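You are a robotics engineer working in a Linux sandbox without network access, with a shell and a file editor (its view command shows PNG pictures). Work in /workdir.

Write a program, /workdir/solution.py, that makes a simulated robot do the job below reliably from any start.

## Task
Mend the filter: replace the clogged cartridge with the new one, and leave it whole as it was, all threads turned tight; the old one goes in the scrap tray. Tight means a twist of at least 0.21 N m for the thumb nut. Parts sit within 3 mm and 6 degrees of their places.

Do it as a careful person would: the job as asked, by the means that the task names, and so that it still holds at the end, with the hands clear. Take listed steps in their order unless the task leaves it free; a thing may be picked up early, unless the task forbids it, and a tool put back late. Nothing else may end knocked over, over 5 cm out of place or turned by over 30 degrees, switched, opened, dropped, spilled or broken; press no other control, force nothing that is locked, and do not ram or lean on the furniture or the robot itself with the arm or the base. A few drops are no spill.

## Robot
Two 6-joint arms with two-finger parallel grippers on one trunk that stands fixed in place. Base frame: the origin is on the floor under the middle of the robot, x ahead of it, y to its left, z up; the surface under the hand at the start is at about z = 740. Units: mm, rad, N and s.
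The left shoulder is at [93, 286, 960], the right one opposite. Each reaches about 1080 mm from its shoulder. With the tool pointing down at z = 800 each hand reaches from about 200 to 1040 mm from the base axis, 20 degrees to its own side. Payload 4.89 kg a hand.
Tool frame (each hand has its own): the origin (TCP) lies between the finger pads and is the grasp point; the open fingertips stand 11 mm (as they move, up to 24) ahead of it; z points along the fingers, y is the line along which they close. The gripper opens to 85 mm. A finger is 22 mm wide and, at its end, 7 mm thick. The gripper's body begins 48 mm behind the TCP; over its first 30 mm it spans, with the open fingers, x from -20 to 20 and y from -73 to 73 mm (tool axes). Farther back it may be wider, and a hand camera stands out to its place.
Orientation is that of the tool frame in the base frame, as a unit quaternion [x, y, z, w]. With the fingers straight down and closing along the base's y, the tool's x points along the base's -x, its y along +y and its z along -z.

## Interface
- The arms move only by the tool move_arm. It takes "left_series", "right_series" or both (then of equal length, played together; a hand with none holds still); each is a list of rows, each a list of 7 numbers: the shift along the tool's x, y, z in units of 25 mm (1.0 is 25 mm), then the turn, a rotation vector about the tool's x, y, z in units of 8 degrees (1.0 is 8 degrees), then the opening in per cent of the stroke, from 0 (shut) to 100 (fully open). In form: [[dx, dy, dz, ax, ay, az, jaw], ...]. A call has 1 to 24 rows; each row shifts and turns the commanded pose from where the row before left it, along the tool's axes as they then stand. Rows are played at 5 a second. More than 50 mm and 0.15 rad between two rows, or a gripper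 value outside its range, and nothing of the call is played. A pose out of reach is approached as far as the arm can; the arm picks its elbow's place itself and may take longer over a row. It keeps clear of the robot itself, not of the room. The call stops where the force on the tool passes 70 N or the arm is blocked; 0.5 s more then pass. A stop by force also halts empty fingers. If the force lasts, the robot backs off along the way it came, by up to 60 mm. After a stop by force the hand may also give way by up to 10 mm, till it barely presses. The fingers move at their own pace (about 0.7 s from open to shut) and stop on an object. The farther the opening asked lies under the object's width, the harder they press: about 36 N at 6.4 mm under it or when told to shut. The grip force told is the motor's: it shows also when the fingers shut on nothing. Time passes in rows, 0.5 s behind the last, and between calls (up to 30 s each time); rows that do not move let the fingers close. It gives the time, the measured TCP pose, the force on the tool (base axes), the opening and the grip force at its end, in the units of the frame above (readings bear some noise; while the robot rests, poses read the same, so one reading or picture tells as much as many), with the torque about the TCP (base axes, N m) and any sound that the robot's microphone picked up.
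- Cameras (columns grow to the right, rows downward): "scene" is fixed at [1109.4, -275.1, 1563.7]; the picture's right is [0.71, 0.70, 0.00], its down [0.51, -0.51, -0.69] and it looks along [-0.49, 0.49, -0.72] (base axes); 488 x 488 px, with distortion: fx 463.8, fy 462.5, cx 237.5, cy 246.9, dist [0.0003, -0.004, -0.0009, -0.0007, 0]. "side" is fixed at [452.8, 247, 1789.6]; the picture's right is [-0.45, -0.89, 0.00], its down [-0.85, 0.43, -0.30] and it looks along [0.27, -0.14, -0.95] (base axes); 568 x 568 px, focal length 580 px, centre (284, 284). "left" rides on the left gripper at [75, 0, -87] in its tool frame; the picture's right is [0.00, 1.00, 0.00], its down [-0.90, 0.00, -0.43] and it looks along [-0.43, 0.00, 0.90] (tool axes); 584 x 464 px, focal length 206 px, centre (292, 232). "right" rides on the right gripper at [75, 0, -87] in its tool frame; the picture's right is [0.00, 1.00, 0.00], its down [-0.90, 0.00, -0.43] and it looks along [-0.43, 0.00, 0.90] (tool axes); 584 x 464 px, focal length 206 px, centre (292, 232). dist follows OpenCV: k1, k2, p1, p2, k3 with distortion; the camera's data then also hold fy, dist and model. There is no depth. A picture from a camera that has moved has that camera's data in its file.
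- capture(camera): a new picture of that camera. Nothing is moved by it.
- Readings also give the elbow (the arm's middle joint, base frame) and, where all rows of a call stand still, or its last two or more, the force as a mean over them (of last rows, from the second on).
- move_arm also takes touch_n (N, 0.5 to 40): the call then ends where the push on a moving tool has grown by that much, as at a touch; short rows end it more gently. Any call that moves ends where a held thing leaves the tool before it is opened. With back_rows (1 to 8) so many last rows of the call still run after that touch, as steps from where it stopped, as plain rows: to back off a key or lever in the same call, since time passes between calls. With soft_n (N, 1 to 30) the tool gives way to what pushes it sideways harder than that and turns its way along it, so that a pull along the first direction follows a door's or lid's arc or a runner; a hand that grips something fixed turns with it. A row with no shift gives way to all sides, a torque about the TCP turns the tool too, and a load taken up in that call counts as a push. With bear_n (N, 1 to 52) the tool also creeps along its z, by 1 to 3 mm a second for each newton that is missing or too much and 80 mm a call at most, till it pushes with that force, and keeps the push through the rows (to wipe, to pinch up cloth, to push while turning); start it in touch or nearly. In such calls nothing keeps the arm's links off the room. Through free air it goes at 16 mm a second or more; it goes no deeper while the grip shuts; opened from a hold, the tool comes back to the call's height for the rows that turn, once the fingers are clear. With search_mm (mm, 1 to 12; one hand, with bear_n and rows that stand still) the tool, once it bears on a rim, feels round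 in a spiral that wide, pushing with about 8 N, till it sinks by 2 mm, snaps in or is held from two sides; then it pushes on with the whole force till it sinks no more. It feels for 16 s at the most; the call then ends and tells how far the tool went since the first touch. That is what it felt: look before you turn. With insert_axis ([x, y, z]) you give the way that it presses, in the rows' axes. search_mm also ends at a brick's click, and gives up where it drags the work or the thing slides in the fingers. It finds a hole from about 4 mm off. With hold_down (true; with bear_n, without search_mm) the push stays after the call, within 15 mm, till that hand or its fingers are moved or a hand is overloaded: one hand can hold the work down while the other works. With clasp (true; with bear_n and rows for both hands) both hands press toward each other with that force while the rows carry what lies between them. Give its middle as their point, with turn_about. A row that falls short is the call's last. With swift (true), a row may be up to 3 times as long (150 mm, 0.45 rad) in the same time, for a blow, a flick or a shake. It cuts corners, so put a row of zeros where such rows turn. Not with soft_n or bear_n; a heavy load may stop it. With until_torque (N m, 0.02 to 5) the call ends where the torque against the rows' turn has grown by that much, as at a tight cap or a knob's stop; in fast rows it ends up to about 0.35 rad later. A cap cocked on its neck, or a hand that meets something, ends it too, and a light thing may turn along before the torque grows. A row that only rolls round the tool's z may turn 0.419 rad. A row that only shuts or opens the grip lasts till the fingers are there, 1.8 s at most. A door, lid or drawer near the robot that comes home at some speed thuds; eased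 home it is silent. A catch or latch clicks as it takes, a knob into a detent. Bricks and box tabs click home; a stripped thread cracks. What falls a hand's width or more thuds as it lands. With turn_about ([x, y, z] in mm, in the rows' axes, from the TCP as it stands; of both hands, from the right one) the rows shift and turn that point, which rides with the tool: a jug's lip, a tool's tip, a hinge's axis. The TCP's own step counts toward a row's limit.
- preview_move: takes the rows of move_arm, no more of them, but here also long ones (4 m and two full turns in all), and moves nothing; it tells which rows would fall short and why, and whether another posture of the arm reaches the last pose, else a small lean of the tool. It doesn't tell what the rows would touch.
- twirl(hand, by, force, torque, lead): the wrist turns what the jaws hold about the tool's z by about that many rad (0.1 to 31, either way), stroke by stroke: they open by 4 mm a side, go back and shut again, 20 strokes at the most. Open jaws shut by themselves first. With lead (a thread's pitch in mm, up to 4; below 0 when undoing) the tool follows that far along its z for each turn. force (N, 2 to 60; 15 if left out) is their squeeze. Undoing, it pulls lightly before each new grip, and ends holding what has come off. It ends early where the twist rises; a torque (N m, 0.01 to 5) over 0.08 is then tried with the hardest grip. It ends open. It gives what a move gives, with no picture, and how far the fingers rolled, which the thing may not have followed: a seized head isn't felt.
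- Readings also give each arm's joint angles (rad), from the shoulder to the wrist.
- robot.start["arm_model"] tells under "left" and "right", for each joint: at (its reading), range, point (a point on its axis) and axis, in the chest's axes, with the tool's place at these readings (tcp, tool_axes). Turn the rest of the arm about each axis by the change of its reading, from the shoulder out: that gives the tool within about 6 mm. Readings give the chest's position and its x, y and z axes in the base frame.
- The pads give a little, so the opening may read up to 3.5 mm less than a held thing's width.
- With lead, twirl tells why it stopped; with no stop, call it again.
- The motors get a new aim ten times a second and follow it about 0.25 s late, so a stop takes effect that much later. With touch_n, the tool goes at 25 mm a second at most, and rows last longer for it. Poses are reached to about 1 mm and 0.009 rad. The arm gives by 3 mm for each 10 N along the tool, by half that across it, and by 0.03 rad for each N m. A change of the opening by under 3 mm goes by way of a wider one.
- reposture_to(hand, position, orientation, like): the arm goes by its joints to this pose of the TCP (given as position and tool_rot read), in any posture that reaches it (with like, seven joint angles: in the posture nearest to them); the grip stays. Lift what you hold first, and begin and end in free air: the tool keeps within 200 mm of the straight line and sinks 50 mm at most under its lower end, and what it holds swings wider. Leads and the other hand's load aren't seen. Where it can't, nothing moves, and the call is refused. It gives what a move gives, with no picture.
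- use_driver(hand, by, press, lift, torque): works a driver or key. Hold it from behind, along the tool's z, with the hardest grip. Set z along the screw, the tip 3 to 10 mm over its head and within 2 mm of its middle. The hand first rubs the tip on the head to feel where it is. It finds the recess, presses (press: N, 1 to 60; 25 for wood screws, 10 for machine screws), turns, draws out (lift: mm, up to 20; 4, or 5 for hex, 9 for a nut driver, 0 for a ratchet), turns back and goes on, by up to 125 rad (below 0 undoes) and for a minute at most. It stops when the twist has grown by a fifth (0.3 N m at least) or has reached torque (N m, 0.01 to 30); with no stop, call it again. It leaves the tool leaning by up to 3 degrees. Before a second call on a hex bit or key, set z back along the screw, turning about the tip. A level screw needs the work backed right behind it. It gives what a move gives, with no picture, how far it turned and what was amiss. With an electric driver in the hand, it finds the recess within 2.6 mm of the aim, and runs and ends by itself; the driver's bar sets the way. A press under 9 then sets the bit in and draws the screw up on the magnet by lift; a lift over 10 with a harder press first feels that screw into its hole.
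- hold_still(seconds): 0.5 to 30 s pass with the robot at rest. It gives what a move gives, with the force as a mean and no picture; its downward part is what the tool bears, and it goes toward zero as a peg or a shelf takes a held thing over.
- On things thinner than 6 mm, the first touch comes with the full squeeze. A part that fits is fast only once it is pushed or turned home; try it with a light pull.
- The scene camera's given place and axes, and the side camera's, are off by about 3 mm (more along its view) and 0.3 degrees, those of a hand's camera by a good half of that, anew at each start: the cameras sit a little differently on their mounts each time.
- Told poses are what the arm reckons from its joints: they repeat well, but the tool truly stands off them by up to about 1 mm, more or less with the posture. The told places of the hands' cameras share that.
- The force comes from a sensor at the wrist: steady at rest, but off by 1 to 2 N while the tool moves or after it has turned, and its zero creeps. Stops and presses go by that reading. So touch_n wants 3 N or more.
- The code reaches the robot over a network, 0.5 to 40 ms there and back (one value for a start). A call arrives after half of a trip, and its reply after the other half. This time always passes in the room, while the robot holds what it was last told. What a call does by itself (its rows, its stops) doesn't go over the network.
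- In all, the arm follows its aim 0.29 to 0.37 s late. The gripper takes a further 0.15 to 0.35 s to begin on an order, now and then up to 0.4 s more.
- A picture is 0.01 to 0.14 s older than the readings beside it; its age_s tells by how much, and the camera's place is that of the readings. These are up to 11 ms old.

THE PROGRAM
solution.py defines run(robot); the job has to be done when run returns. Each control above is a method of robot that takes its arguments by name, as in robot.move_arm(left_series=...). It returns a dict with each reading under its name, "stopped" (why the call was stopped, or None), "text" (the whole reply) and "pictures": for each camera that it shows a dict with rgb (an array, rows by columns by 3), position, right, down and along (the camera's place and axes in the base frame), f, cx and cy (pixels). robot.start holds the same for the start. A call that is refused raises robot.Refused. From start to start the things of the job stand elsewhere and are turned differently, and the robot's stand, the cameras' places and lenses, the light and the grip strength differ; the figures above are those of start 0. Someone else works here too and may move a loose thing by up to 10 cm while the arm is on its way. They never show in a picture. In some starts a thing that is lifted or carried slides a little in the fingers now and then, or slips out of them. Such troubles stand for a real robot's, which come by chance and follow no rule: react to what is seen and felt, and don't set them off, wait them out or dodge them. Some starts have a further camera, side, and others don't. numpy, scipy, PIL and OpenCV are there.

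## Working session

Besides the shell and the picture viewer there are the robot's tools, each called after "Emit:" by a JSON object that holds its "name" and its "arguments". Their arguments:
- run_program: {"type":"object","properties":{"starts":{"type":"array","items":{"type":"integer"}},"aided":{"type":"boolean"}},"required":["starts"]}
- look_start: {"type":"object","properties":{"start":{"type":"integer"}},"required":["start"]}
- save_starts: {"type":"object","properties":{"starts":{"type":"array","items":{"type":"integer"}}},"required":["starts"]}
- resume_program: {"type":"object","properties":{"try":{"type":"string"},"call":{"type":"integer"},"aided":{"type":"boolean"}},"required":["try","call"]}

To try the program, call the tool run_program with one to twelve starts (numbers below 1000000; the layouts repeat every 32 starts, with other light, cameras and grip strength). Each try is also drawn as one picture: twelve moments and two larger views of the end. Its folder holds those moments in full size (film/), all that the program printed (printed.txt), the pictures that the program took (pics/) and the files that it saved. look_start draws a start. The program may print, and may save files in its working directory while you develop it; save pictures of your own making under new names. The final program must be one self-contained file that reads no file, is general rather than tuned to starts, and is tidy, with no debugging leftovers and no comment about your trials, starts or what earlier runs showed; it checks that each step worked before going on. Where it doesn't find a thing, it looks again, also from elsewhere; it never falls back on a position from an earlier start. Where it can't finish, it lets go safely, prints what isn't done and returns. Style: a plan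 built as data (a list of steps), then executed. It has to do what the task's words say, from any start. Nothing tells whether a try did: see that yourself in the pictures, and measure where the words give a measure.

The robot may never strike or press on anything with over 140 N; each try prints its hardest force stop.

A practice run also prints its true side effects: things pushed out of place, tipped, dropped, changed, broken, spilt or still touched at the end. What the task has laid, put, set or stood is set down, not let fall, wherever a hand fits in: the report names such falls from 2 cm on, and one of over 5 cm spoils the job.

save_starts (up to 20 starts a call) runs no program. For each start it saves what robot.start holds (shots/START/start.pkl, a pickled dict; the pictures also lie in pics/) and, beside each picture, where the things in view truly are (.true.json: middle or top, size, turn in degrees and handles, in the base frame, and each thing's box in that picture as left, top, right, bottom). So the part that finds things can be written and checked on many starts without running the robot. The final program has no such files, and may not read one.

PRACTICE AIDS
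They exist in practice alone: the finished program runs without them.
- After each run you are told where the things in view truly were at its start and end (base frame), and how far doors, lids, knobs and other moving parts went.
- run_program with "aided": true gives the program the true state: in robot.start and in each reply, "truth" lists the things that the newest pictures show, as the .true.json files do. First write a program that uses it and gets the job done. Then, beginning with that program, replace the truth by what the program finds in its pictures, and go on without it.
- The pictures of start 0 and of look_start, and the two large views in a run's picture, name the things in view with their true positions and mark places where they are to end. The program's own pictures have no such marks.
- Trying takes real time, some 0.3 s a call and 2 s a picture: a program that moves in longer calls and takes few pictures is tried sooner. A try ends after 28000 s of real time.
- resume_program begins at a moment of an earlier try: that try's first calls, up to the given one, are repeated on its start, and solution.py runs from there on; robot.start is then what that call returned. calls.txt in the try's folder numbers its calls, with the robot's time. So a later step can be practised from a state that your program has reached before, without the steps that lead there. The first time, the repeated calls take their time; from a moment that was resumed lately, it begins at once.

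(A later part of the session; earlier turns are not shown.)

```bash
cd /workdir && cat dev/head.py dev/motion.py
```

```text
"""Replace the water filter's clogged cartridge.

The thumb nut, bowl and press plate come off the central rod and are stood on the table, the clogged
cartridge goes in the scrap tray, and the filter is built up again round the new one and turned tight.
Lengths are in mm, in the robot's base frame.
"""
import itertools
import math
from dataclasses import dataclass

import cv2
import numpy as np
from scipy import ndimage
from scipy.optimize import least_squares
from scipy.spatial.transform import Rotation

UP = np.array([0.0, 0.0, 1.0])
TOOL_DOWN = np.diag([-1.0, 1.0, -1.0])
STROKE = 85.0
FINGERTIPS = 24.0
CAMERA = np.array([75.0, 0.0, -87.0])
WRIST_FOLD = 2.4                    # bent farther, the wrist brings the hand against the forearm


class Setback(Exception):
    """A step did not work out; it may be tried again."""


class OutOfReach(Setback):
    """The working hand has no pose for a place."""


def turn(vector):
    return Rotation.from_rotvec(vector).as_matrix()


def rotvec(matrix):
    return Rotation.from_matrix(matrix).as_rotvec()


def attitude(yaw, lean):
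    """Tool axes: fingers down, leaned about the closing line, then turned about the vertical."""
    return turn([0, 0, yaw]) @ turn([0, -lean, 0]) @ TOOL_DOWN


def at_height(point, z):
    return np.array([point[0], point[1], z], float)


def heading(angle):
    return np.array([math.cos(angle), math.sin(angle), 0.0])


def apart(a, b):
    return math.hypot(a[0] - b[0], a[1] - b[1])


class Chain:
    """The arm's joints, for telling what it reaches and where its wrist then is."""

    def __init__(self, start, side):
        model = start["arm_model"][side]
        chest = np.array(start["chest axes"], float)
        origin = np.array(start["chest position"], float)
        live = [i for i, axis in enumerate(model["axis"]) if any(axis)]
        self.rest = np.array(model["at"])[live]
        self.limits = np.array(model["range"])[live]
        self.limits[-2, 1] = WRIST_FOLD
        self.points = np.array(model["point"])[live] @ chest + origin
        axes = np.array(model["axis"])[live] @ chest
        self.axes = axes / np.linalg.norm(axes, axis=1, keepdims=True)
        self.tcp = np.array(model["tcp"]) @ chest + origin
        self.tool = (np.array(model["tool_axes"]) @ chest).T
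        self.base = self.points[0]

    def forward(self, joints):
        rot, shift = np.eye(3), np.zeros(3)
        points, axes = [], []
        steps = Rotation.from_rotvec(self.axes * (joints - self.rest)[:, None]).as_matrix()
        for point, axis, step in zip(self.points, self.axes, steps):
            points.append(rot @ point + shift)
            axes.append(rot @ axis)
            shift = shift + rot @ (point - step @ point)
            rot = rot @ step
        return np.array(points), np.array(axes), rot @ self.tcp + shift, rot @ self.tool

    def bearing(self, point):
        return math.atan2(point[1] - self.base[1], point[0] - self.base[0])

    def solve(self, position, yaw, lean):
        """The joints' places with the tool at this pose, or None where it is out of easy reach."""
        swing = self.bearing(position) - self.bearing(self.tcp)
        rest_yaw = math.atan2(-self.tool[0, 1], self.tool[1, 1])
        joints = self.rest.copy()
        joints[0] += swing * self.axes[0, 2]
        joints[-1] += (yaw - rest_yaw - swing) * self.axes[-1, 2]
        low, high = self.limits[:, 0] + 0.12, self.limits[:, 1] - 0.12
        wanted = attitude(yaw, lean)
        for _ in range(25):
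            joints = np.clip(joints, low, high)
            points, axes, tcp, tool = self.forward(joints)
            miss = np.r_[position - tcp, 300 * rotvec(wanted @ tool.T)]
            if np.linalg.norm(miss) < 0.5:
                return points
            jacobian = np.c_[np.cross(axes, tcp - points), 300 * axes].T
            step = np.linalg.solve(jacobian.T @ jacobian + 25 * np.eye(len(joints)), jacobian.T @ miss)
            joints = joints + step * min(1.0, 0.4 / np.abs(step).max())
        return None


class Hand:
    """One arm, moved by position, yaw and lean in the base frame."""

    def __init__(self, robot, side):
        self.robot, self.side = robot, side
        self.chain = Chain(robot.start, side)
        self.posture = [float(angle) for angle in robot.start[side + "_joint angles"]]
        self.yaw, self.roll = 0.0, self.posture[-1]
        self.read(robot.start)
        self.resync()
        self.opening = min(self.width, STROKE)
        self.mount = np.zeros(6)

    def read(self, reply):
        side = self.side
        self.position = np.array(reply[side + "_position"], float)
        self.axes = Rotation.from_quat(reply[side + "_tool_rot"]).as_matrix()
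        self.width = reply[side + "_width"]
        self.rolled = reply[side + "_joint angles"][-1] - self.roll
        self.roll += self.rolled
        self.stopped = reply["stopped"]
        return reply

    def resync(self, yaw=None):
        """Take the measured pose for the commanded one, as after a stop."""
        near = self.yaw if yaw is None else yaw
        measured = math.atan2(-self.axes[0, 1], self.axes[1, 1])
        self.yaw = near + math.remainder(measured - near, math.tau)
        self.lean = math.atan2(-self.axes[2, 0], -self.axes[2, 2])
        self.aim, self.aim_axes = self.position.copy(), self.axes.copy()

    def lowest(self):
        """The height of the fingertips' lower corners."""
        return self.position[2] - FINGERTIPS * math.cos(self.lean) - 11 * abs(math.sin(self.lean))

    def play(self, rows, **options):
        jaw = float(np.clip(100 * self.opening / STROKE, 0, 100))
        series = [[float(v) for v in row] + [jaw] for row in rows]
        self.read(self.robot.move_arm(**{self.side + "_series": series}, **options))

    def move(self, position, yaw=None, lean=None, step=40.0, opening=None, touch=None):
        """Go along a straight line; tell whether the whole way was gone."""
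        if opening is not None:
            self.opening = opening
        start = np.r_[self.aim, self.yaw, self.lean]
        end = np.r_[position, self.yaw if yaw is None else yaw, self.lean if lean is None else lean]
        way = end - start
        count = max(1, math.ceil(np.linalg.norm(way[:3]) / step), math.ceil(np.linalg.norm(way[3:]) / 0.125))
        poses = [start + way * (k + 1) / count for k in range(count)]
        options = {"touch_n": touch} if touch else {}
        for first in range(0, count, 24):
            rows, yaw_before = [], self.yaw
            for pose in poses[first:first + 24]:
                axes = attitude(*pose[3:])
                shift = self.aim_axes.T @ (pose[:3] - self.aim) / 25
                rows.append(np.r_[shift, np.degrees(rotvec(self.aim_axes.T @ axes)) / 8])
                self.aim, self.aim_axes, self.yaw, self.lean = pose[:3], axes, pose[3], pose[4]
            self.play(rows, **options)
            if self.stopped or np.linalg.norm(self.position - self.aim) > 5:
                self.resync((yaw_before + self.yaw) / 2)
                return False
            self.aim = self.aim + 0.4 * (self.position - self.aim)
        return True

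    def reaches(self, start, end):
        """Whether the arm has a posture all along the straight way between two poses (x, y, z, yaw, lean)."""
        way = end - start
        count = max(1, math.ceil(np.linalg.norm(way[:3]) / 80), math.ceil(np.linalg.norm(way[3:]) / 0.2))
        poses = (start + way * (k + 1) / count for k in range(count))
        return all(self.chain.solve(pose[:3], *pose[3:]) is not None for pose in poses)

    def route(self, position, yaw, lean):
        """Stops on the way to a pose: where the tool can't turn at full stretch, it turns nearer to the robot."""
        start, end = np.r_[self.aim, self.yaw, self.lean], np.r_[position, yaw, lean]
        if self.reaches(start, end):
            return [end]
        base = self.chain.base
        for reach in range(900, 500, -60):
            near = [pose + np.r_[base[:2] - pose[:2], 0, 0, 0] * max(0.0, 1 - reach / apart(pose, base))
                    for pose in (start, end)]
            if self.reaches(*near) and self.reaches(near[1], end):
                return near + [end]
        raise OutOfReach(f"the hand has no way to {np.round(position)}")

    def swing(self, position):
        """Go by the joints to point straight down at a place, in the posture of the start."""
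        self.read(self.robot.reposture_to(hand=self.side, position=position.tolist(), like=self.posture,
                                          orientation=Rotation.from_matrix(TOOL_DOWN).as_quat().tolist()))
        self.resync(0.0)

    def trim(self, position):
        """Take out the fraction of a millimetre by which the hand stands beside a place."""
        for _ in range(3):
            miss = at_height(position - self.position, 0)
            if np.linalg.norm(miss) < 0.4:
                break
            self.move(self.aim + miss)

    def search(self):
        """Bear down lightly and feel round for the way in."""
        down = [float(v) for v in self.axes.T @ -UP]
        self.play([np.zeros(6)] * 2, bear_n=9, search_mm=3.5, insert_axis=down)
        self.resync()

    def grip(self, opening):
        self.opening = opening
        self.play([np.zeros(6)])

    def rest(self, seconds=0.5):
        self.read(self.robot.hold_still(seconds=seconds))

    def twirl(self, **options):
        """Turn a nut stroke by stroke till that ends by itself; tell why it ended."""
        for _ in range(5):
            self.read(self.robot.twirl(hand=self.side, **options))
            self.resync(self.yaw + self.rolled * self.chain.axes[-1, 2])
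            if self.stopped:
                return self.stopped
        return "it turns on and on"

    def outline(self, position, yaw, lean, opening):
        """Balls (x, y, z, radius) that cover the hand and wrist, or None where it can't reach."""
        joints = self.chain.solve(position, yaw, lean)
        if joints is None:
            return None
        half = opening / 2
        local = [(80, 0, -98, 22), (-45, 0, -100, 22), (0, 0, -72, 24), (0, 0, -130, 42), (0, 0, -190, 42)]
        for sign in (-1, 1):
            local += [(0, sign * (half + 4), z, 10) for z in (12, -4)]
            local += [(0, sign * (half + 16), -30, 18), (0, sign * 56, -62, 20)]
        balls = np.array(local, float)
        balls[:, :3] = balls[:, :3] @ attitude(yaw, lean).T + position
        return np.r_[balls, np.c_[joints[-3:], np.full(3, 62.0)]]
```

```bash
cd /workdir && cat dev/vision.py
```

```text
@dataclass(frozen=True)
class Kind:
    """A round part with a hole along its axis."""
    label: str
    colour: str      # of its top
    flank: str       # its colour where it lies on its side; none for the flat parts
    radius: float
    hole: float
    height: float
    skirt: float     # height of the side wall that has the top's radius and stands out as well
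    seat: float      # its underside over the table when it is in the filter
    grip: float      # TCP over its top when it is held

    @property
    def faint(self):
        """Whether its top's outline is lost against the table."""
        return self.colour == "wood"


KINDS = {
    "nut": Kind("thumb nut", "white", "", 16.0, 3.7, 18, 11, 127, 7),
    "bowl": Kind("filter bowl", "blue", "grey", 28.5, 4.8, 93, 7, 34, -10),
    "plate": Kind("press plate", "black", "", 18.5, 4.8, 12, 12, 104, 13.5),
    "old": Kind("clogged cartridge", "wood", "brown", 20.5, 8.5, 70, 70, 34, -4),
    "new": Kind("new cartridge", "white", "grey", 20.5, 8.5, 70, 70, 34, -4),
}
NUT_TOP = 145.0
TRAY_RIM, TRAY_FLOOR = 30.0, 4.0

# Round templates: (height over the table, inner radius, outer radius, colour, weight).
FILTER_RINGS = [(NUT_TOP, 5, 14, "white", 0.45), (NUT_TOP, 19, 27, "white", -0.4),
                (127, 19, 27, "blue", 0.3), (34, 30, 38, "blue", 0.25), (0, 110, 125, "white", -0.5)]
UPTURNED_BOWL_RINGS = [(7, 7, 22, "blue", 0.8), (93, 23, 36, "blue", -0.8), (93, 22, 27, "grey", 0.2),
                       (0, 55, 95, "wood", 0.5)]
# Oblong templates: (middle along the length, length, width, colour, weight).
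FILTER_BOXES = [(0, 116, 70, "blue", 1.0)]
TRAY_BOXES = [(0, 130, 110, "red", 1.6), (0, 170, 150, "red", -1.0)]


def upright_rings(kind):
    top, colour, radius = kind.height, kind.colour, kind.radius
    if kind.faint:
        return [(top, 0, kind.hole - 2, "dark", 0.8), (top, kind.hole + 3, radius, "dark", -0.8),
                (top, kind.hole + 3, radius, "grey", -0.8), (0, radius + 8, radius + 25, "wood", 0.2)]
    rings = [(top, kind.hole + 1.5, radius - 1, colour, 0.8), (top, radius + 1.5, radius + 7, colour, -0.7),
             (0, radius + 8, radius + 25, "wood", 0.2)]
    return rings + [(top, 0, kind.hole - 1, colour, -0.3)] * (colour == "white")


def lying_boxes(kind):
    """The part on its side, with its top toward the template's front."""
    length, width = kind.height - 10, 2 * kind.radius - 2
    boxes = [(0, length, width, kind.flank, 2.0), (0, kind.height + 24, width + 24, kind.flank, -2.0),
             (0, 180, 160, "wood", 0.6)]
    if kind.colour == "blue":
        boxes += [(end * kind.height / 2, 16, width, "blue", end * 0.4) for end in (-1, 1)]
    return boxes


def ramp(value, zero, one):
    return np.clip((value - zero) / (one - zero), 0, 1)


def circle(count):
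    angles = (np.arange(count) + 0.5) * math.tau / count
    return np.c_[np.cos(angles), np.sin(angles), np.zeros(count)]


def lookup(image, pixels):
    pixels = pixels.astype(np.float32)
    return cv2.remap(image, pixels[..., 0], pixels[..., 1], cv2.INTER_LINEAR)


class View:
    """A picture of the hand's camera, its colours told apart relative to the table's wood."""

    def __init__(self, picture, width, mount):
        self.told_position = np.array(picture["position"], float)
        self.told_axes = np.array([picture[k] for k in ("right", "down", "along")], float).T
        self.focal, self.centre = picture["f"], np.array([picture["cx"], picture["cy"]])
        self.remount(mount)
        self.rgb = cv2.GaussianBlur(picture["rgb"].astype(np.float32), (0, 0), 0.6)
        rows, columns = np.indices(self.rgb.shape[:2])
        below, aside = rows - self.centre[1], np.abs(columns - self.centre[0])
        gap = (aside < 0.76 * width) & (below < 125)
        self.free = ((below < 13) | gap).astype(np.float32)
        self.colours = self.classify()

    def remount(self, mount):
        self.position = self.told_position + self.told_axes @ mount[:3]
        self.axes = self.told_axes @ turn(mount[3:])

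    def classify(self):
        r, g, b = np.moveaxis(np.log(self.rgb + 4), 2, 0)
        cool, red = b - r, r - g
        woody = (self.free > 0) & (cool < -0.4) & (red > 0.1) & (red < 0.55)
        if not woody.any():
            woody = self.free > 0
        cool, red, light = (v - np.median(v[woody]) for v in (cool, red, g))
        blue = ramp(cool, 0.87, 1.07)
        grey = ramp(cool, 0.2, 0.4) * (1 - blue)
        warm = ramp(np.abs(cool), 0.32, 0.2) * ramp(np.abs(red), 0.26, 0.16)
        return {"blue": blue, "red": ramp(red, 0.2, 0.35), "grey": grey,
                "white": grey * ramp(light, -0.1, 0.2), "black": grey * ramp(light, -0.15, -0.4),
                "wood": warm * ramp(light, -0.75, -0.5), "brown": warm * ramp(light, -0.3, -0.5),
                "dark": ramp(light, -0.9, -1.3)}

    def project(self, points):
        local = (points - self.position) @ self.axes
        return self.centre + self.focal * local[..., :2] / np.maximum(local[..., 2:], 1.0)

    def shows(self, points):
        return bool(lookup(self.free, self.project(points)[None]).min() > 0.5)

    def hide(self, top, radius, height):
        """Disregard the part of the picture that shows an upright cylinder."""
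        rim = top + radius * circle(16)
        pixels = np.clip(self.project(np.r_[rim, rim - height * UP]), -5000, 5000)
        cv2.fillConvexPoly(self.free, cv2.convexHull(np.round(pixels).astype(np.int32)), 0.0)

    def level(self, colour, grid, z):
        """How much of the colour, and how much at all, is seen on a level grid."""
        pixels = self.project(np.dstack([grid, np.full(grid.shape[:2], z)]))
        seen = lookup(self.free, pixels)
        return lookup(self.colours[colour].astype(np.float32), pixels) * seen, seen


def grid_round(centre, reach, cell):
    steps = np.arange(-round(reach / cell), round(reach / cell) + 1) * cell
    return np.stack(np.meshgrid(centre[0] + steps, centre[1] + steps, indexing="ij"), -1)


def ring_kernel(inner, outer, cell):
    distance = np.linalg.norm(grid_round((0, 0), outer + cell, cell), axis=-1)
    kernel = ramp(distance, outer + cell / 2, outer - cell / 2) * ramp(distance, inner - cell / 2 - 0.01, inner + cell / 2)
    return (kernel / kernel.sum()).astype(np.float32)


def box_kernel(middle, length, width, angle, cell):
    offsets = grid_round((0, 0), abs(middle) + math.hypot(length, width) / 2, cell) @ turn([0, 0, angle])[:2, :2]
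    outside = (np.abs(offsets - (middle, 0)) - (length / 2, width / 2)).max(axis=-1)
    kernel = ramp(outside, cell / 2, -cell / 2)
    return (kernel / kernel.sum()).astype(np.float32)


def peak(score, grid, centre, reach, avoid):
    score[np.linalg.norm(grid - centre[:2], axis=-1) > reach] = -1
    for x, y, radius in avoid:
        score[np.linalg.norm(grid - (x, y), axis=-1) < radius] = -1
    best = np.unravel_index(np.argmax(score), score.shape)
    return grid[best], float(score[best])


def match_rings(views, rings, table, centre, reach, cell=2.0, avoid=()):
    """The place within reach of centre that fits a round template best in all views, and its score."""
    grid = grid_round(centre, reach + max(ring[2] for ring in rings), cell)
    total, count = np.zeros(grid.shape[:2]), np.zeros(grid.shape[:2])
    for view in views:
        score, shown = 0, None
        for height, inner, outer, colour, weight in rings:
            kernel = ring_kernel(inner, outer, cell)
            part, seen = (cv2.filter2D(m, -1, kernel) for m in view.level(colour, grid, table + height))
            score = score + weight * part / np.maximum(seen, 0.3)
            shown = seen > 0.9 if shown is None else shown
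        total += score * shown
        count += shown
    return peak(total / (count + 0.2 * (len(views) > 1) + 1e-6), grid, centre, reach, avoid)


def match_boxes(views, boxes, z, centre, reach, cell=3.0, avoid=()):
    """The place within reach of centre that fits an oblong template best, its score and its front's heading."""
    grid = grid_round(centre, reach + 100, cell)
    shares = {}
    for colour in {box[3] for box in boxes}:
        part, seen = np.sum([view.level(colour, grid, z) for view in views], axis=0)
        shares[colour] = part / np.maximum(seen, 1)
    fits = []
    for angle in np.radians(np.arange(0, 360 if any(box[0] for box in boxes) else 180, 6)):
        score = sum(weight * cv2.filter2D(shares[colour], -1, box_kernel(*size, angle, cell))
                    for *size, colour, weight in boxes)
        fits.append((*peak(score, grid, centre, reach, avoid), angle))
    return max(fits, key=lambda fit: fit[1])


def match_tray(views, table, centre, reach):
    return match_boxes(views, TRAY_BOXES, table + 0.8 * TRAY_RIM, centre, reach)[:2]


def ring_share(view, colour, centre, inner, outer):
    """The share of a level ring that shows a colour."""
    part, seen = view.level(colour, grid_round(centre, outer + 2, 2.0), centre[2])
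    ring = ring_kernel(inner, outer, 2.0)
    return float(np.sum(ring * part) / max(np.sum(ring * seen), 0.3))


def edge_normals(view, points, outward):
    pixels = view.project(points)
    along = view.project(points + np.cross(UP, outward) * 0.1) - pixels
    normals = np.c_[along[:, 1], -along[:, 0]] / np.linalg.norm(along, axis=1, keepdims=True)
    facing = np.sign(np.sum(normals * (view.project(points + outward * 0.1) - pixels), axis=1))
    return pixels, normals * facing[:, None]


def silhouette(view, kind, top, outward):
    rim = top + kind.radius * outward
    wall_shows = np.sum((view.position - rim) * outward, axis=1) > 0
    return rim - np.outer(wall_shows, UP) * kind.skirt


def fit_top(view, kind, top):
    """Refine the middle of an upright part's top from its outline; also the share of it that fits."""
    top, outward, swell = np.array(top, float), circle(96), 0.0
    steps = np.arange(-3.75, 4, 0.5)
    for scale in (2.0, 2.0, 1.5, 1.0, 1.0, 1.0):
        points = silhouette(view, kind, top, outward)
        pixels, normals = edge_normals(view, points, outward)
        samples = pixels[:, None] + normals[:, None] * (swell + steps)[:, None]
        profile = lookup(view.rgb, samples)
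        inside, outside = profile[:, :3].mean(axis=1), profile[:, -3:].mean(axis=1)
        step = inside - outside
        size = np.linalg.norm(step, axis=1) + 1e-6
        share = np.clip(np.einsum("nsc,nc->ns", profile[:, 3:-3] - outside[:, None], step) / size[:, None] ** 2, 0, 1)
        miss = 0.5 * share.sum(axis=1) - 2.5
        contrast = size / (np.linalg.norm(inside + outside, axis=1) / 2 + 10)
        usable = lookup(view.free, samples).min(axis=1) * ramp(contrast, 0.12, 0.3)
        weight = np.sqrt(usable / (1 + (miss / scale) ** 2))
        slopes = [np.sum((view.project(points + d) - pixels) * normals, axis=1) for d in np.eye(3)[:2]]
        design = np.r_[np.c_[slopes[0], slopes[1], np.ones(len(miss))] * weight[:, None], 0.5 * np.eye(3)]
        change = np.linalg.lstsq(design, np.r_[miss * weight, 0, 0, -0.5 * swell], rcond=None)[0]
        top[:2] += change[:2]
        swell += change[2]
    good = float(np.mean(usable * (np.abs(miss) < 1.6)))
    return top, good if abs(swell) < 2.5 else 0.0


def fit_mount(views, sightings, top):
    """The camera's error on its mount and the landmark's place, from views round a landmark of known height."""
    def misses(guess):
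        point = np.r_[guess[6:], top[2]]
        errors = []
        for view, pixel in zip(views, sightings):
            view.remount(guess[:6])
            errors.extend((view.project(point) - pixel) / 0.25)
        return np.r_[errors, guess[:3] / 2.0, guess[3:6] / 0.004]

    result = least_squares(misses, np.r_[np.zeros(6), top[:2]], loss="soft_l1", x_scale=[1] * 3 + [0.005] * 3 + [1] * 2)
    spread = 0.25 * float(np.median(np.abs(misses(result.x)[:-6])))
    return result.x[:6], np.r_[result.x[6:], top[2]], spread


def find_slide(view, kind, top, sideways):
    """How far a held part hangs below the given top, from the edges that the fingers don't hide."""
    outward = circle(72)
    open_side = outward[np.abs(outward @ sideways) < 0.8]
    slides = np.arange(-8, 34, 0.25)
    scores = []
    for slide in slides:
        middle = top - slide * UP
        curves = [(silhouette(view, kind, middle, open_side), open_side, 1.0),
                  (middle + kind.radius * open_side, open_side, 1.0), (middle + kind.hole * outward, outward, 0.7)]
        score = 0.0
        for points, directions, weight in curves:
            pixels, normals = edge_normals(view, points, directions)
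            inner, outer = np.moveaxis(lookup(view.rgb, pixels[:, None] + normals[:, None] * [[-1.2], [1.2]]), 1, 0)
            contrast = np.linalg.norm(inner - outer, axis=1) / (np.linalg.norm(inner + outer, axis=1) / 2 + 10)
            score += weight * np.mean(np.tanh(contrast / 0.35))
        scores.append(score)
    scores = ndimage.gaussian_filter1d(scores, 2)
    return float(slides[np.argmax(scores)])
```

```bash
cd /workdir && sed -n 1,330p dev/job.py
```

```text
TABLE = 740.0
PITCH = 1.25
TWISTS = (0.35, 0.26)               # N m to tighten to; the second where the fingers don't bear the first
NUT_LOOSE = 7.0                     # the nut's height over its seat where its thread begins
ENTRY = {"nut": 16.0, "plate": 39.0, "bowl": 23.0, "new": 12.0}     # height over the seat where the fit gets narrow
LOW_LOOK, HIGH_LOOK = 280.0, 400.0  # camera over the table; from the higher one the hand clears the leaflet
SLID = 8.0                          # a part that has slid so far in the fingers is gripped anew
ROOM = 8.0                          # wanted between the hand and other things
HANDS_APART = 240.0
YAWS = sorted(np.radians(np.arange(-165, 166, 15)), key=abs)
LEANS = np.radians([0, 10, 20, 25, 30, 35, 40, 50])
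# For turning a fallen part: the hand's lean where the part lies, and where it stands.
QUARTER_TURNS = np.radians([(20, -70), (30, -60), (45, -45), (-45, 45)])
NECK = 22.0                         # there it is held so far from its upper end


def attempt(text, action, *arguments):
    """Do something and tell whether it worked; if not, print why."""
    try:
        action(*arguments)
        return True
    except Exception as trouble:
        print(f"{text}: {trouble}")
        return False


def clearance(balls, cylinders):
    """The least gap between balls (x, y, z, radius) and upright cylinders (x, y, radius, top)."""
    beside = np.linalg.norm(balls[:, None, :2] - cylinders[:, :2], axis=2) - cylinders[:, 2]
    over = balls[:, None, 2] - cylinders[:, 3]
    return float((np.hypot(np.maximum(beside, 0), np.maximum(over, 0)) - balls[:, 3:]).min())


@dataclass
class Hold:
    """A part in the fingers."""
    name: str
    offset: np.ndarray      # middle of its top in the tool frame, as gripped
    upright: bool = True
    slide: float = 0.0      # how far it is seen to hang lower than that


class Job:
    def __init__(self, robot):
        self.robot = robot
        self.hands = [Hand(robot, "left"), Hand(robot, "right")]
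        self.hand = self.hands[0]
        self.table = TABLE
        self.rod = self.tray = self.hold = None
        self.filter_heading = 0.0
        self.place = {name: "rod" for name in KINDS} | {"new": "table"}
        self.top = {}           # where parts off the rod were last seen, put or lost
        self.views = []         # from the first look round
        self.misses = []        # (top, yaw) of grips that came to nothing

    # ---- moving

    def other_hand(self):
        return self.hands[1 - self.hands.index(self.hand)]

    def stow(self, hand):
        """Take a hand up and in, with the arm straight ahead of its shoulder and so within the robot's width."""
        base = hand.chain.base
        parked = np.array([base[0] + 350, base[1] * 0.7, self.table + HIGH_LOOK])
        hand.move(at_height(hand.aim, max(hand.aim[2], self.table + NUT_TOP + 45)), step=25)
        on_the_way = hand.aim + (parked - hand.aim) * min(1.0, 120 / max(apart(parked, hand.aim), 1.0))
        hand.move(at_height(on_the_way, max(hand.aim[2], self.table + 260)))
        if not hand.move(parked, 0.0, 0.0, opening=STROKE) and not hand.stopped:
            hand.move(at_height(hand.aim, parked[2]))
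            hand.swing(parked)

    def make_way(self, position):
        """Move the idle hand aside for the working one, gently and no farther than needed."""
        idle = self.other_hand()
        if apart(idle.aim, position) < HANDS_APART - 10:
            aside = math.sqrt(HANDS_APART ** 2 - (position[0] - idle.aim[0]) ** 2)
            idle.move(np.array([idle.aim[0], position[1] + math.copysign(aside, idle.chain.base[1]), idle.aim[2]]), touch=5)

    def change_hands(self):
        self.stow(self.hand)
        self.hand = self.other_hand()

    def held_top(self):
        return self.hand.position + self.hand.axes @ self.hold.offset - self.hold.slide * UP

    def tcp_for(self, top, yaw):
        """Where the TCP stands when the held part's top is at this place."""
        return top + self.hold.slide * UP - attitude(yaw, self.hand.lean) @ self.hold.offset

    def clear_height(self):
        """The TCP's height at which the hand and its load pass over the filter."""
        hang = FINGERTIPS
        if self.hold:
            hang = max(hang, self.hand.position[2] - self.held_top()[2] + KINDS[self.hold.name].height)
        return self.table + NUT_TOP + 16 + hang

    def move(self, *args, **options):
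        arrived = self.hand.move(*args, **options)
        self.check_hold()
        return arrived

    def check_hold(self):
        if self.hold and self.hand.width < 2 * KINDS[self.hold.name].radius - 12:
            name = self.hold.name
            self.top[name], self.place[name], self.hold = at_height(self.hand.position, self.table), "lost", None
            raise Setback(f"the {KINDS[name].label} slipped out of the fingers")

    def travel(self, position, yaw, lean, opening=None, clear=None):
        """Up to the clear height, across, and down to a pose at or over that height."""
        hand, clear = self.hand, clear or self.clear_height()
        self.make_way(position)
        if hand.aim[2] < clear - 2:
            self.move(at_height(hand.aim, clear), step=25)
        position = at_height(position, max(position[2], clear))
        across = at_height(position, max(position[2], hand.aim[2]))
        if hand.chain.solve(across, yaw, lean) is None:
            across = position
        for stop in hand.route(across, yaw, lean):
            if not self.move(stop[:3], *stop[3:], step=20 if self.hold else 40, opening=opening):
                raise Setback(f"the hand didn't get to {np.round(stop[:3])}: {hand.stopped}")
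        if across[2] > position[2] + 1 and not self.move(position, touch=10):
            raise Setback("the hand met something on its way down")

    def obstacles(self, name, at_rod=False):
        """Upright cylinders (x, y, radius, top) round all things but this part."""
        things = [(*(self.rod + along * heading(self.filter_heading)[:2]), 55, self.table + 35) for along in (-42, 0, 42)]
        if not at_rod:
            built = [KINDS[other] for other, place in self.place.items() if place == "rod"]
            things += [(*self.rod, 5, self.table + NUT_TOP)]
            things += [(*self.rod, kind.radius, self.table + kind.seat + kind.height) for kind in built]
        if self.tray is not None:
            things.append((*self.tray, 78, self.table + TRAY_RIM))
        for other, top in self.top.items():
            if other != name and self.place[other] in ("table", "tray"):
                things.append((top[0], top[1], KINDS[other].radius, top[2]))
        return np.array(things)

    def room(self, name, position, yaw, lean):
        """The gap round the open hand at a part, which it must also reach from the clear height."""
        kind, hand = KINDS[name], self.hand
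        balls = hand.outline(position, yaw, lean, 2 * kind.radius + 20)
        above = at_height(position, self.table + NUT_TOP + 20 + kind.height + kind.grip)
        if balls is None or hand.chain.solve(above, yaw, lean) is None:
            return -np.inf
        if any(np.linalg.norm(position - place) < 4 and abs(yaw - tried) < 0.7 for place, tried in self.misses):
            limit = 0.0
        else:
            limit = ROOM
        return min(limit, clearance(balls, self.obstacles(name, apart(position, self.rod) < 20)))

    def best_yaw(self, name, top, lean):
        """The plainest yaw at which the hand holds and sees a part there with room to spare, and that room."""
        kind = KINDS[name]
        things = self.obstacles(name, apart(top, self.rod) < 20)
        position = top + kind.grip * UP
        best = (None, -np.inf)
        for yaw in YAWS:
            camera = position + attitude(yaw, lean) @ CAMERA
            sight = np.array([[*(top + share * (camera - top)), (1 - share) * kind.radius] for share in (0.3, 0.5, 0.7)])
            room = min(self.room(name, position, yaw, lean), max(clearance(sight, things), 1.0))
            if room > best[1]:
                best = (yaw, room)
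            if room >= ROOM:
                break
        return best

    def choose_grip(self, name, top, goal):
        """Yaw and lean for taking a part, such that the hand can also bring it to its goal."""
        best = (None, None, -5.0)
        for lean in LEANS[:1] if name == "nut" and goal == "rod" else LEANS:
            yaw, room = self.best_yaw(name, top, lean)
            if room > best[2] and goal != "table":
                room = min(room, self.best_yaw(name, self.goal_top(name, goal), lean)[1])
            if room > best[2]:
                best = (yaw, lean, room)
            if room >= ROOM:
                break
        if best[0] is None:
            raise OutOfReach(f"no grip brings the {KINDS[name].label} to the {goal}")
        return best[:2]

    def goal_top(self, name, goal):
        kind = KINDS[name]
        if goal == "tray":
            return at_height(self.tray, self.table + TRAY_FLOOR + kind.height)
        return at_height(self.rod, self.table + kind.seat + kind.height)

    # ---- looking

    def look(self):
        hand = self.hand
        hand.rest()
        self.check_hold()
        view = View(self.robot.capture(camera=hand.side)["pictures"][hand.side], hand.width, hand.mount)
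        if self.hold:
            kind = KINDS[self.hold.name]
            gripped = hand.position + hand.axes @ self.hold.offset
            self.hold.slide = find_slide(view, kind, gripped, hand.axes[:, 1])
            view.hide(self.held_top(), kind.radius + 4, kind.height)
        return view

    def look_down_on(self, point, height, yaws=YAWS):
        """A picture with the camera straight over a point, or as near to that as the arm reaches."""
        chain = self.hand.chain
        camera = at_height(point, self.table + height)
        inward = at_height(chain.base - camera, 0) / apart(chain.base, camera)
        for back in range(0, 400, 30):
            for yaw in yaws:
                position = camera + back * inward - attitude(yaw, 0) @ CAMERA
                if chain.solve(position, yaw, 0.0) is not None:
                    self.travel(position, yaw, 0.0, opening=STROKE)
                    return self.look()
        raise OutOfReach(f"the camera doesn't get over {np.round(point[:2])}")

    def look_around(self, centre, wide):
        """Pictures from high over a place and its surroundings."""
        span = 300 if wide else 190
        offsets = [(-span / 2, span), (span / 4, 0), (-span / 2, -span)] + [(-span, 0)] * wide
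        return [self.look_down_on(centre[:2] + offset, HIGH_LOOK, YAWS[:1]) for offset in offsets]

    def taken(self, name):
        """Circles in which another thing than this part is known to stand."""
        others = [(*top[:2], 25) for other, top in self.top.items() if other != name and self.place[other] == "table"]
        return others + [(*self.rod, 55)]

    def spot(self, name, view, guess):
        """The top of a part that stands near guess in this view, or None."""
        kind = KINDS[name]
        place, score = match_rings([view], upright_rings(kind), self.table, guess, 125, 1.5, self.taken(name))
        if score < 0.6 or ring_share(view, "wood", at_height(place, self.table), 40, 80) < 0.25:
            return None
        top = at_height(place, self.table + kind.height)
        top, good = (top, 1.0) if kind.faint else fit_top(view, kind, top)
        return top if good > 0.6 else None

    def spot_fallen(self, name, view, guess, reach):
        """The middle of a tall part on its side or its head, and the way from there to its foot; or None."""
        kind = KINDS[name]
        if not kind.flank:
            return None
        for x, y, radius, top in self.obstacles(name):
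            view.hide(np.array([x, y, top]), radius + 2, top - self.table)
        place, score, angle = match_boxes([view], lying_boxes(kind), self.table + kind.radius, guess, reach, 2.5)
        foot = -heading(angle)
        if name == "bowl":
            upturned = match_rings([view], UPTURNED_BOWL_RINGS, self.table, guess, reach)
            if upturned[1] > score:
                (place, score), foot = upturned, UP
        if score < 1.1 or ring_share(view, "wood", at_height(place, self.table), 55, 95) < 0.72:
            return None
        return place, foot

    def guesses(self, name):
        """Places to look for a part, each with the camera's height: first where it was, then farther."""
        if name in self.top:
            yield self.top[name], LOW_LOOK
        for wide in (False, True):
            views, tried = self.look_around(self.rod, wide), self.taken(name)
            for _ in range(2):
                place, score = match_rings(views, upright_rings(KINDS[name]), self.table, self.rod, 550, 2.5, tried)
                if score > 0.4:
                    tried.append((*place, 40))
                    yield place, HIGH_LOOK
            for view in views:
                fallen = self.spot_fallen(name, view, view.position, 380)
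                if fallen:
                    yield fallen[0], HIGH_LOOK

    def find_standing(self, name, guess, height):
        """The top of a part near guess, once it stands still right under the camera; or None."""
        looked_high = False
        for _ in range(6):
            view = self.look_down_on(guess, height)
            top = self.spot(name, view, guess)
            looked_high |= height == HIGH_LOOK
            if top is None and looked_high:
                break
            if top is None:
                height = HIGH_LOOK
            elif height == HIGH_LOOK or apart(top, guess) > 8:
                guess, height = top, LOW_LOOK
            else:
                self.top[name], self.place[name] = top, "table"
                self.follow_others(name, view)
                return top
        return None

    def find_fallen(self, name, guess):
        """As spot_fallen, once the part lies still right under the camera; and that view."""
        for _ in range(4):
            view = self.look_down_on(guess, HIGH_LOOK)
            fallen = self.spot_fallen(name, view, guess, 200)
            if fallen is None:
                break
            if apart(fallen[0], guess) < 12:
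                return (*fallen, view) if self.spot(name, view, guess) is None else None
            guess = fallen[0]
        return None

    def find_on_rod(self, name):
        """The top of a part that has dropped onto the rod, or None: its place from above, its height from aslant."""
        if apart(self.top[name], self.rod) > 40:
            return None
        kind, seated = KINDS[name], self.goal_top(name, "rod")
        view = self.look_down_on(self.rod, LOW_LOOK)
        if ring_share(view, kind.colour, seated, kind.hole + 3, min(kind.radius - 2, 17)) < 0.6:
            return None
        highest = fit_top(view, kind, seated)[0] + 26 * UP
        self.travel(highest, 0.0, 0.0)
        return highest - find_slide(self.look(), kind, highest, self.hand.axes[:, 1]) * UP

    def locate(self, name):
        """Find a part on the table, and stand it up again if it has fallen."""
        for guess, height in self.guesses(name):
            for _ in range(4):
                top = self.find_standing(name, guess, height)
                if top is not None:
                    return top
                fallen = self.find_fallen(name, guess)
                if fallen is None:
                    break
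                self.turn_fallen(name, *fallen)
                guess, height = self.top[name], LOW_LOOK
        raise Setback(f"the {KINDS[name].label} is nowhere to be seen")

    def follow_others(self, name, view):
        """Keep up with the other parts whose places show in this view."""
        for other, top in self.top.items():
```

```bash
cd /workdir && sed -n 331,800p dev/job.py
```

```text
            if other != name and self.place[other] == "table" and view.shows(top + (KINDS[other].radius + 8) * circle(12)):
                found = self.spot(other, view, top)
                self.top[other] = top if found is None else found

    def look_in_tray(self):
        """Find the tray, and tell whether anything lies in it."""
        for wide in (None, False, True):
            if wide is not None:
                self.tray = match_tray(self.look_around(self.rod, wide), self.table, self.rod, 600)[0]
            for _ in range(3 if self.tray is not None else 0):
                view = self.look_down_on(self.tray, HIGH_LOOK)
                place, score = match_tray([view], self.table, self.tray, 150)
                if score < 0.3:
                    break
                shift, self.tray = apart(place, self.tray), place
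                if shift < 25 and score > 0.45:
                    return ring_share(view, "red", at_height(place, self.table + TRAY_RIM), 0, 48) < 0.87
        raise Setback("the scrap tray is nowhere to be seen")

    def bare_spots(self, name, view, chains, liked, radius):
        """Spots of bare table, away from all other things, that these arms reach; the nearest to the liked one first."""
        cell = 10.0
        grid = grid_round(self.rod, 400, cell)
        bare = cv2.filter2D(view.level("wood", grid, self.table)[0], -1, ring_kernel(0, radius, cell))
        others = [(top, 115) for other, top in self.top.items() if other != name and self.place[other] == "table"]
        for centre, distance in others + [(self.rod, 160)] + [(self.tray, 150)] * (self.tray is not None):
            bare[np.linalg.norm(grid - centre[:2], axis=-1) < distance] = 0
        bare[grid[..., 0] > self.rod[0] + 20] = 0
        for place in sorted(grid[bare > 0.95], key=lambda place: apart(place, liked)):
            above = at_height(place, self.table + LOW_LOOK)
            if all(chain.solve(above, 0.0, 0.0) is not None for chain in chains):
                yield place

    # ---- taking and putting

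    def shut_on(self, name):
        """Shut the fingers and check that they hold something of this part's width."""
        hand, kind = self.hand, KINDS[name]
        hand.grip(0)
        if abs(hand.width - 2 * kind.radius) > 3.5:
            hand.grip(2 * kind.radius + 20)
            raise Setback(f"the {kind.label} wasn't between the fingers")

    def note_hold(self, name, top):
        """Note how an upright part sits in the fingers, and let go if that isn't as it was meant to be."""
        hand = self.hand
        offset = hand.axes.T @ (top - hand.position)
        self.hold = Hold(name, offset * (1, 0, 1))
        self.look()
        if abs(self.hold.slide) > 5.5:
            self.hold = None
            raise Setback(f"the {KINDS[name].label} doesn't sit in the fingers as expected")
        self.place[name] = "hand"

    def lower_round(self, name, top, yaw, lean):
        """Bring the open fingers round a part; on the table, only if it still stands there."""
        kind = KINDS[name]
        self.travel(top + kind.grip * UP, yaw, lean, opening=2 * kind.radius + 20)
        if self.place[name] == "table" and not kind.faint:
            if not self.move(top + (FINGERTIPS + 14) * UP, touch=8):
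                raise Setback(f"the hand met something over the {kind.label}")
            again, good = fit_top(self.look(), kind, top)
            if good < 0.45 or apart(again, top) > 2.5:
                raise Setback(f"the {kind.label} isn't where it was")
            top = (top + again) / 2
        if not self.move(top + kind.grip * UP, touch=6):
            raise Setback(f"the fingers met something at the {kind.label}")
        self.hand.trim(top)
        return top

    def unscrew(self):
        hand = self.hand
        self.place["nut"] = "rod"
        self.lower_round("nut", self.nut_top(), 0.0, 0.0)
        reason = hand.twirl(by=-31, lead=-PITCH)
        if abs(hand.width - 2 * KINDS["nut"].radius) > 3.5:
            hand.opening = hand.width
            raise Setback(f"the thumb nut didn't come off: {reason}")
        hand.opening = 0
        self.note_hold("nut", hand.position - KINDS["nut"].grip * UP)

    def nut_top(self):
        """Touch the nut's top with the shut fingers."""
        hand = self.hand
        touching = at_height(self.rod, self.table + NUT_TOP + FINGERTIPS)
        self.travel(touching + 24 * UP, 0.0, 0.0, opening=0)
        hand.grip(0)
        if self.move(touching - 10 * UP, step=2, touch=3):
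            raise Setback("the thumb nut wasn't felt on the filter")
        top = at_height(self.rod, hand.position[2] - FINGERTIPS)
        self.move(hand.aim + 12 * UP)
        return top

    def take(self, name, goal):
        top = self.goal_top(name, "rod") if self.place[name] == "rod" else None
        if self.place[name] == "lost":
            top = self.find_on_rod(name)
        if name == "nut" and top is not None:
            return self.unscrew()
        if top is None:
            top = self.locate(name)
        yaw, lean = self.choose_grip(name, top, goal)
        self.misses.append((top + KINDS[name].grip * UP, yaw))
        top = self.lower_round(name, top, yaw, lean)
        self.shut_on(name)
        self.note_hold(name, top)
        self.misses = []

    def lift(self):
        """Raise the held part till it is seen to hang clear over the rod."""
        for _ in range(4):
            if self.hand.position[2] < self.clear_height() - 3:
                self.move(at_height(self.hand.aim, self.clear_height()), step=10)
            view = self.look()
            if self.hand.position[2] > self.clear_height() - 6:
                return view
        raise Setback(f"the {KINDS[self.hold.name].label} doesn't come clear")

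    def bring_over(self, top):
        name = self.hold.name
        yaw, room = self.best_yaw(name, top, self.hand.lean)
        if room < -5:
            raise Setback(f"the hand doesn't get the {KINDS[name].label} there as it holds it")
        self.travel(self.tcp_for(top, yaw), yaw, self.hand.lean)
        return self.look()

    def feel_down(self, height, margin):
        """Go down till something bears, gently within a margin round this height; tell whether anything does."""
        hand = self.hand
        if hand.aim[2] < height + margin + 1 or self.move(at_height(hand.aim, height + margin), touch=5):
            self.move(at_height(hand.aim, height - margin), step=2, touch=3.5)
        return bool(hand.stopped)

    def sink(self, top, loose=0.0):
        """Lower the held part till it bears, or the fingers bear beside it; tell how far over the given top it is."""
        bears = self.feel_down(self.tcp_for(top, self.hand.yaw)[2] + loose, 6.0)
        self.look()
        if not bears:
            return -np.inf
        if self.hand.lowest() < top[2] - KINDS[self.hold.name].height + 0.5:
            return 0.0
        return self.held_top()[2] - top[2] - loose

    def release(self, place):
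        hand, name = self.hand, self.hold.name
        self.top[name], self.place[name], self.hold = self.held_top(), place, None
        hand.grip(2 * KINDS[name].radius + 18)
        self.move(at_height(hand.aim, self.clear_height()), step=20)

    def set_down(self, top, place):
        if not any(abs(self.sink(top)) < 3.2 for _ in range(3)):
            raise Setback(f"the {KINDS[self.hold.name].label} didn't come to stand on the {place}")
        self.release(place)

    def put_on_table(self, chains=None):
        name, view, chains = self.hold.name, self.lift(), chains or [self.hand.chain]
        towards = np.mean([chain.base[1] for chain in chains]) - self.rod[1]
        for _ in range(3):
            place = next(self.bare_spots(name, view, chains, self.rod + (-90, math.copysign(150, towards)), 45), None)
            if place is not None:
                top = at_height(place, self.table + KINDS[name].height)
                self.bring_over(top)
                return self.set_down(top, "table")
            inward = self.hand.chain.base - self.hand.aim
            self.move(self.hand.aim + at_height(inward, 0) * 0.1 + 35 * UP)
            view = self.look()
        raise Setback("there is no bare spot on the table")

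    def put_in_tray(self):
        self.lift()
        for _ in range(4):
            top = self.goal_top(self.hold.name, "tray")
            place, score = match_tray([self.bring_over(top)], self.table, self.tray, 150)
            if score < 0.25:
                break
            shift, self.tray = apart(place, self.tray), place
            if shift < 12:
                return self.set_down(top, "tray")
        raise Setback("the scrap tray isn't where it was")

    def put_on_rod(self):
        hand, name = self.hand, self.hold.name
        kind, seated, origin = KINDS[name], self.goal_top(name, "rod"), self.held_top()
        self.lift()
        if abs(self.hold.slide) < SLID:
            self.bring_over(seated)
        elif apart(origin, self.rod) > 40:
            self.set_down(origin, "table")
        if self.hold is None or abs(self.hold.slide) >= SLID:
            raise Setback(f"the {kind.label} has slid too far in the fingers")
        if self.move(self.tcp_for(seated + (ENTRY[name] + 6) * UP, hand.yaw), touch=5):
            hand.trim(self.tcp_for(seated, hand.yaw))
        for _ in range(4):
            over = self.sink(seated, NUT_LOOSE if name == "nut" else 0.0)
            if abs(over) < 2.8:
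                break
            if over > 0:
                hand.search()
                self.move(hand.aim + 1.0 * UP)
        else:
            raise Setback(f"the {kind.label} doesn't go down onto its seat")
        if name != "nut":
            return self.release("rod")
        self.place[name], self.hold = "rod", None
        hand.grip(2 * kind.radius + 10)
        self.move(at_height(hand.aim, seated[2] + NUT_LOOSE + kind.grip), touch=6)

    # ---- righting a fallen part

    def turning_pose(self, name, middle, yaw, leans, standing):
        """The pose (position, yaw, lean) that holds a part by its neck, as it stands or lies about a spot."""
        kind = KINDS[name]
        if standing:
            return at_height(middle, self.table + kind.height - NECK), yaw, leans[1]
        foot = heading(yaw) * np.sign(leans[0])
        return at_height(middle, self.table + 29) - foot * (kind.height / 2 - NECK), yaw, leans[0]

    def plan_turn(self, name, middle, foot, view):
        """Poses for taking a fallen part and for setting it down a quarter turn further."""
        upturned = foot[2] > 0
        sideways = sorted(YAWS, key=lambda yaw: abs(abs(yaw) - 2.2))
        picks = []
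        for leans in QUARTER_TURNS:
            along = math.atan2(foot[1], foot[0]) + (leans[0] < 0) * math.pi
            period = math.tau if name == "bowl" else math.pi
            yaws = sideways if upturned else [along + period * k + off for off in (0, -0.2, 0.2) for k in range(-3, 2)]
            for yaw in yaws:
                pose = self.turning_pose(name, middle, yaw, leans, upturned)
                if abs(yaw) < 3.7:
                    backward = max(0.0, -attitude(*pose[1:])[0, 2] - 0.35)
                    picks.append((self.room(name, *pose) - 10 * backward, pose, leans))
        room, pick, leans = max(picks, key=lambda option: option[0])
        if room > -12:
            for spot in itertools.islice(self.bare_spots(name, view, [self.hand.chain], middle, 55), 0, 600, 8):
                for yaw in sideways:
                    put = self.turning_pose(name, spot, yaw, leans, not upturned)
                    if attitude(*put[1:])[0, 2] > -0.05 and self.room(name, *put) >= ROOM:
                        return pick, put
        raise OutOfReach(f"the hand has no way to right the {KINDS[name].label}")

    def turning_height(self, name, pick, put):
        """The least height at which the hand and the part in it keep clear of all things between these poses."""
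        things = self.obstacles(name)
        for height in np.arange(self.table + 95, self.clear_height(), 30):
            poses = np.linspace(*(np.r_[position[:2], height, yaw, lean] for position, yaw, lean in (pick, put)), 14)
            outlines = ((self.hand.outline(pose[:3], *pose[3:], 60), [[*pose[:3], 80]]) for pose in poses)
            if all(hand is not None and clearance(np.r_[hand, part], things) > ROOM for hand, part in outlines):
                return height
        return self.clear_height()

    def turn_fallen(self, name, middle, foot, view):
        """Lay down a part that stands on its head, or stand up one that lies."""
        hand = self.hand
        self.top[name], self.place[name] = at_height(middle, self.table), "lost"
        pick, put = self.plan_turn(name, middle, foot, view)
        self.misses.append(pick[:2])
        self.travel(*pick, opening=2 * KINDS[name].radius + 20)
        self.move(pick[0], touch=6)
        if hand.position[2] > pick[0][2] + 15:
            raise Setback(f"the fingers met something at the {KINDS[name].label}")
        self.shut_on(name)
        self.hold, self.misses = Hold(name, np.zeros(3), upright=False), []
        self.travel(*put, clear=self.turning_height(name, pick, put))
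        self.feel_down(put[0][2], 12.0)
        self.release("lost")

    # ---- the plan's steps

    def find_filter(self):
        """Find the filter from above and take the hand on its side for the work."""
        self.stow(self.other_hand())
        middle, tried = np.array([720.0, 60.0]), []
        for wide in (False, True):
            self.views = self.look_around(middle, wide)
            for _ in range(3):
                guess = match_rings(self.views, FILTER_RINGS, self.table, middle, 520, 3.0, tried)[0]
                view = self.look_down_on(guess, HIGH_LOOK)
                place, score = match_rings([view], FILTER_RINGS, self.table, guess, 40, 1.5)
                if score > 0.55:
                    self.rod = place
                    self.views.append(view)
                    if apart(place, self.other_hand().chain.base) < apart(place, self.hand.chain.base):
                        self.change_hands()
                    return
                tried.append((*guess, 50))
        raise Setback("the filter is nowhere to be seen")

    def gauge_filter(self):
        """Measure the rod's place and the camera's seat on the hand, by looking at the nut from all sides."""
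        hand, views, sightings = self.hand, [], []
        stations = [(0, 260, 30), (-90, 200, 20), (-150, 260, 75), (0, 190, 75), (150, 215, 75), (90, 200, 20), (0, 190, 0)]
        for yaw, height, ahead in stations:
            yaw = math.radians(yaw)
            position = at_height(self.rod, self.table + height) - attitude(yaw, 0)[:, 0] * ahead
            options = [(position + step * (at_height(hand.chain.base, position[2]) - position), yaw * share)
                       for step in np.arange(0, 0.15, 0.015) for share in (1.0, 0.85)]
            pose = next((pose for pose in options if hand.chain.solve(*pose, 0.0) is not None), None)
            if pose is None:
                continue
            self.travel(*pose, 0.0, opening=STROKE)
            view = self.look()
            self.views.append(view)
            place, score = match_rings([view], FILTER_RINGS[:3], self.table, self.rod, 15, 1.0)
            top, good = fit_top(view, KINDS["nut"], at_height(place, self.table + NUT_TOP))
            if score > 0.3 and good > 0.6:
                views.append(view)
                sightings.append(view.project(top))
        if len(views) < 4:
            raise Setback("the thumb nut wasn't seen from enough sides")
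        self.rod = fit_mount(views, sightings, at_height(self.rod, self.table + NUT_TOP))[1][:2]
        felt = self.nut_top()
        mount, top, spread = fit_mount(views, sightings, felt)
        if spread > 0.6:
            raise Setback("the views of the thumb nut don't agree")
        hand.mount, self.rod, self.table = mount, top[:2], felt[2] - NUT_TOP

    def note_things(self):
        """Note where the tray and the new cartridge stand and how the filter is turned, to keep clear of them."""
        place, score = match_tray(self.views, self.table, self.rod, 600)
        if score > 0.3:
            self.tray = place
        kind = KINDS["new"]
        place, score = match_rings(self.views, upright_rings(kind), self.table, self.rod, 450, 2.0, self.taken("new"))
        if score > 0.4:
            self.top["new"] = at_height(place, self.table + kind.height)
        self.filter_heading = match_boxes(self.views, FILTER_BOXES, self.table + 25, self.rod, 5)[2]
        self.views = []

    def shift(self, name, goal):
        """Bring a part from where it is to the table, the tray or its seat on the rod."""
        if self.place[name] == goal:
            return
        try:
            self.take(name, goal)
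        except OutOfReach:
            return self.relay(name, goal)
        {"table": self.put_on_table, "tray": self.put_in_tray, "rod": self.put_on_rod}[goal]()

    def scrap(self, name):
        """Put a part in the tray, unless it has dropped in, and see it there."""
        filled = self.look_in_tray()
        if self.place[name] == "tray" and not filled:
            self.place[name] = "lost"
        if self.place[name] not in ("lost", "tray") or not filled:
            self.shift(name, "tray")
            if not self.look_in_tray():
                raise Setback(f"the {KINDS[name].label} doesn't show in the scrap tray")
        self.place[name] = "tray"

    def relay(self, name, goal):
        """Pass a part between the hands by way of the table."""
        chains = [hand.chain for hand in self.hands]
        if goal == "tray":
            self.take(name, "table")
            self.put_on_table(chains)
        self.change_hands()
        try:
            if goal == "tray":
                self.take(name, "tray")
                return self.put_in_tray()
            self.take(name, "table")
            self.put_on_table(chains)
        finally:
            self.free_hand()
            self.change_hands()
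        self.shift(name, goal)

    def tighten(self):
        """Turn the nut, which stands between the fingers, till it is tight, and feel that it is down on the bowl."""
        hand = self.hand
        tight = any("torque asked for" in hand.twirl(by=31, lead=PITCH, torque=twist) for twist in TWISTS)
        hand.grip(2 * KINDS["nut"].radius + 20)
        height = self.nut_top()[2] - self.table - NUT_TOP
        if abs(height) > 1.5:
            raise Setback(f"the thumb nut stands {height:.1f} mm off its seat")
        if not tight:
            raise Setback("the thumb nut doesn't take the twist")

    def free_hand(self):
        """Set down whatever is held, and take the hand away."""
        hand = self.hand
        for _ in range(2):
            if self.hold and self.hold.upright:
                attempt("set down what is held", self.put_on_table)
        if self.hold:
            hand.move(at_height(hand.aim, self.table), step=4, touch=4)
            self.release("lost")
        if hand.opening < hand.width - 1:
            hand.grip(hand.width + 16)
        self.stow(hand)


@dataclass(frozen=True)
class Step:
    text: str
    action: str             # a method of Job
    arguments: tuple = ()
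    tries: int = 12
    remedy: tuple = ()      # steps that go before another try


def take_off(*names):
    return [Step(f"put the {KINDS[name].label} aside", "shift", (name, "table")) for name in names]


def put_on(*names):
    return [Step(f"put the {KINDS[name].label} on the filter", "shift", (name, "rod")) for name in names]


def build_plan():
    reseat = (*take_off("nut", "bowl"), *put_on("bowl", "nut"))
    return [
        Step("find the filter", "find_filter", tries=2),
        Step("measure the filter's place", "gauge_filter", tries=3),
        Step("note what stands round it", "note_things"),
        *take_off("nut", "bowl", "plate"),
        Step("put the clogged cartridge in the scrap tray", "scrap", ("old",)),
        *put_on("new", "plate", "bowl", "nut"),
        Step("turn the thumb nut tight", "tighten", tries=3, remedy=reseat),
    ]


def perform(job, step):
    for count in range(step.tries):
        if count and not all(perform(job, remedy) for remedy in step.remedy):
            return False
        if attempt(step.text, getattr(job, step.action), *step.arguments):
            return True
        attempt("free the hand", job.free_hand)
    return False


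def run(robot):
    job, plan = Job(robot), build_plan()
    while plan and perform(job, plan[0]):
        plan.pop(0)
    attempt("take the hand away", job.free_hand)
    print("Not done: " + "; ".join(step.text for step in plan) if plan else "The filter is mended.")
```

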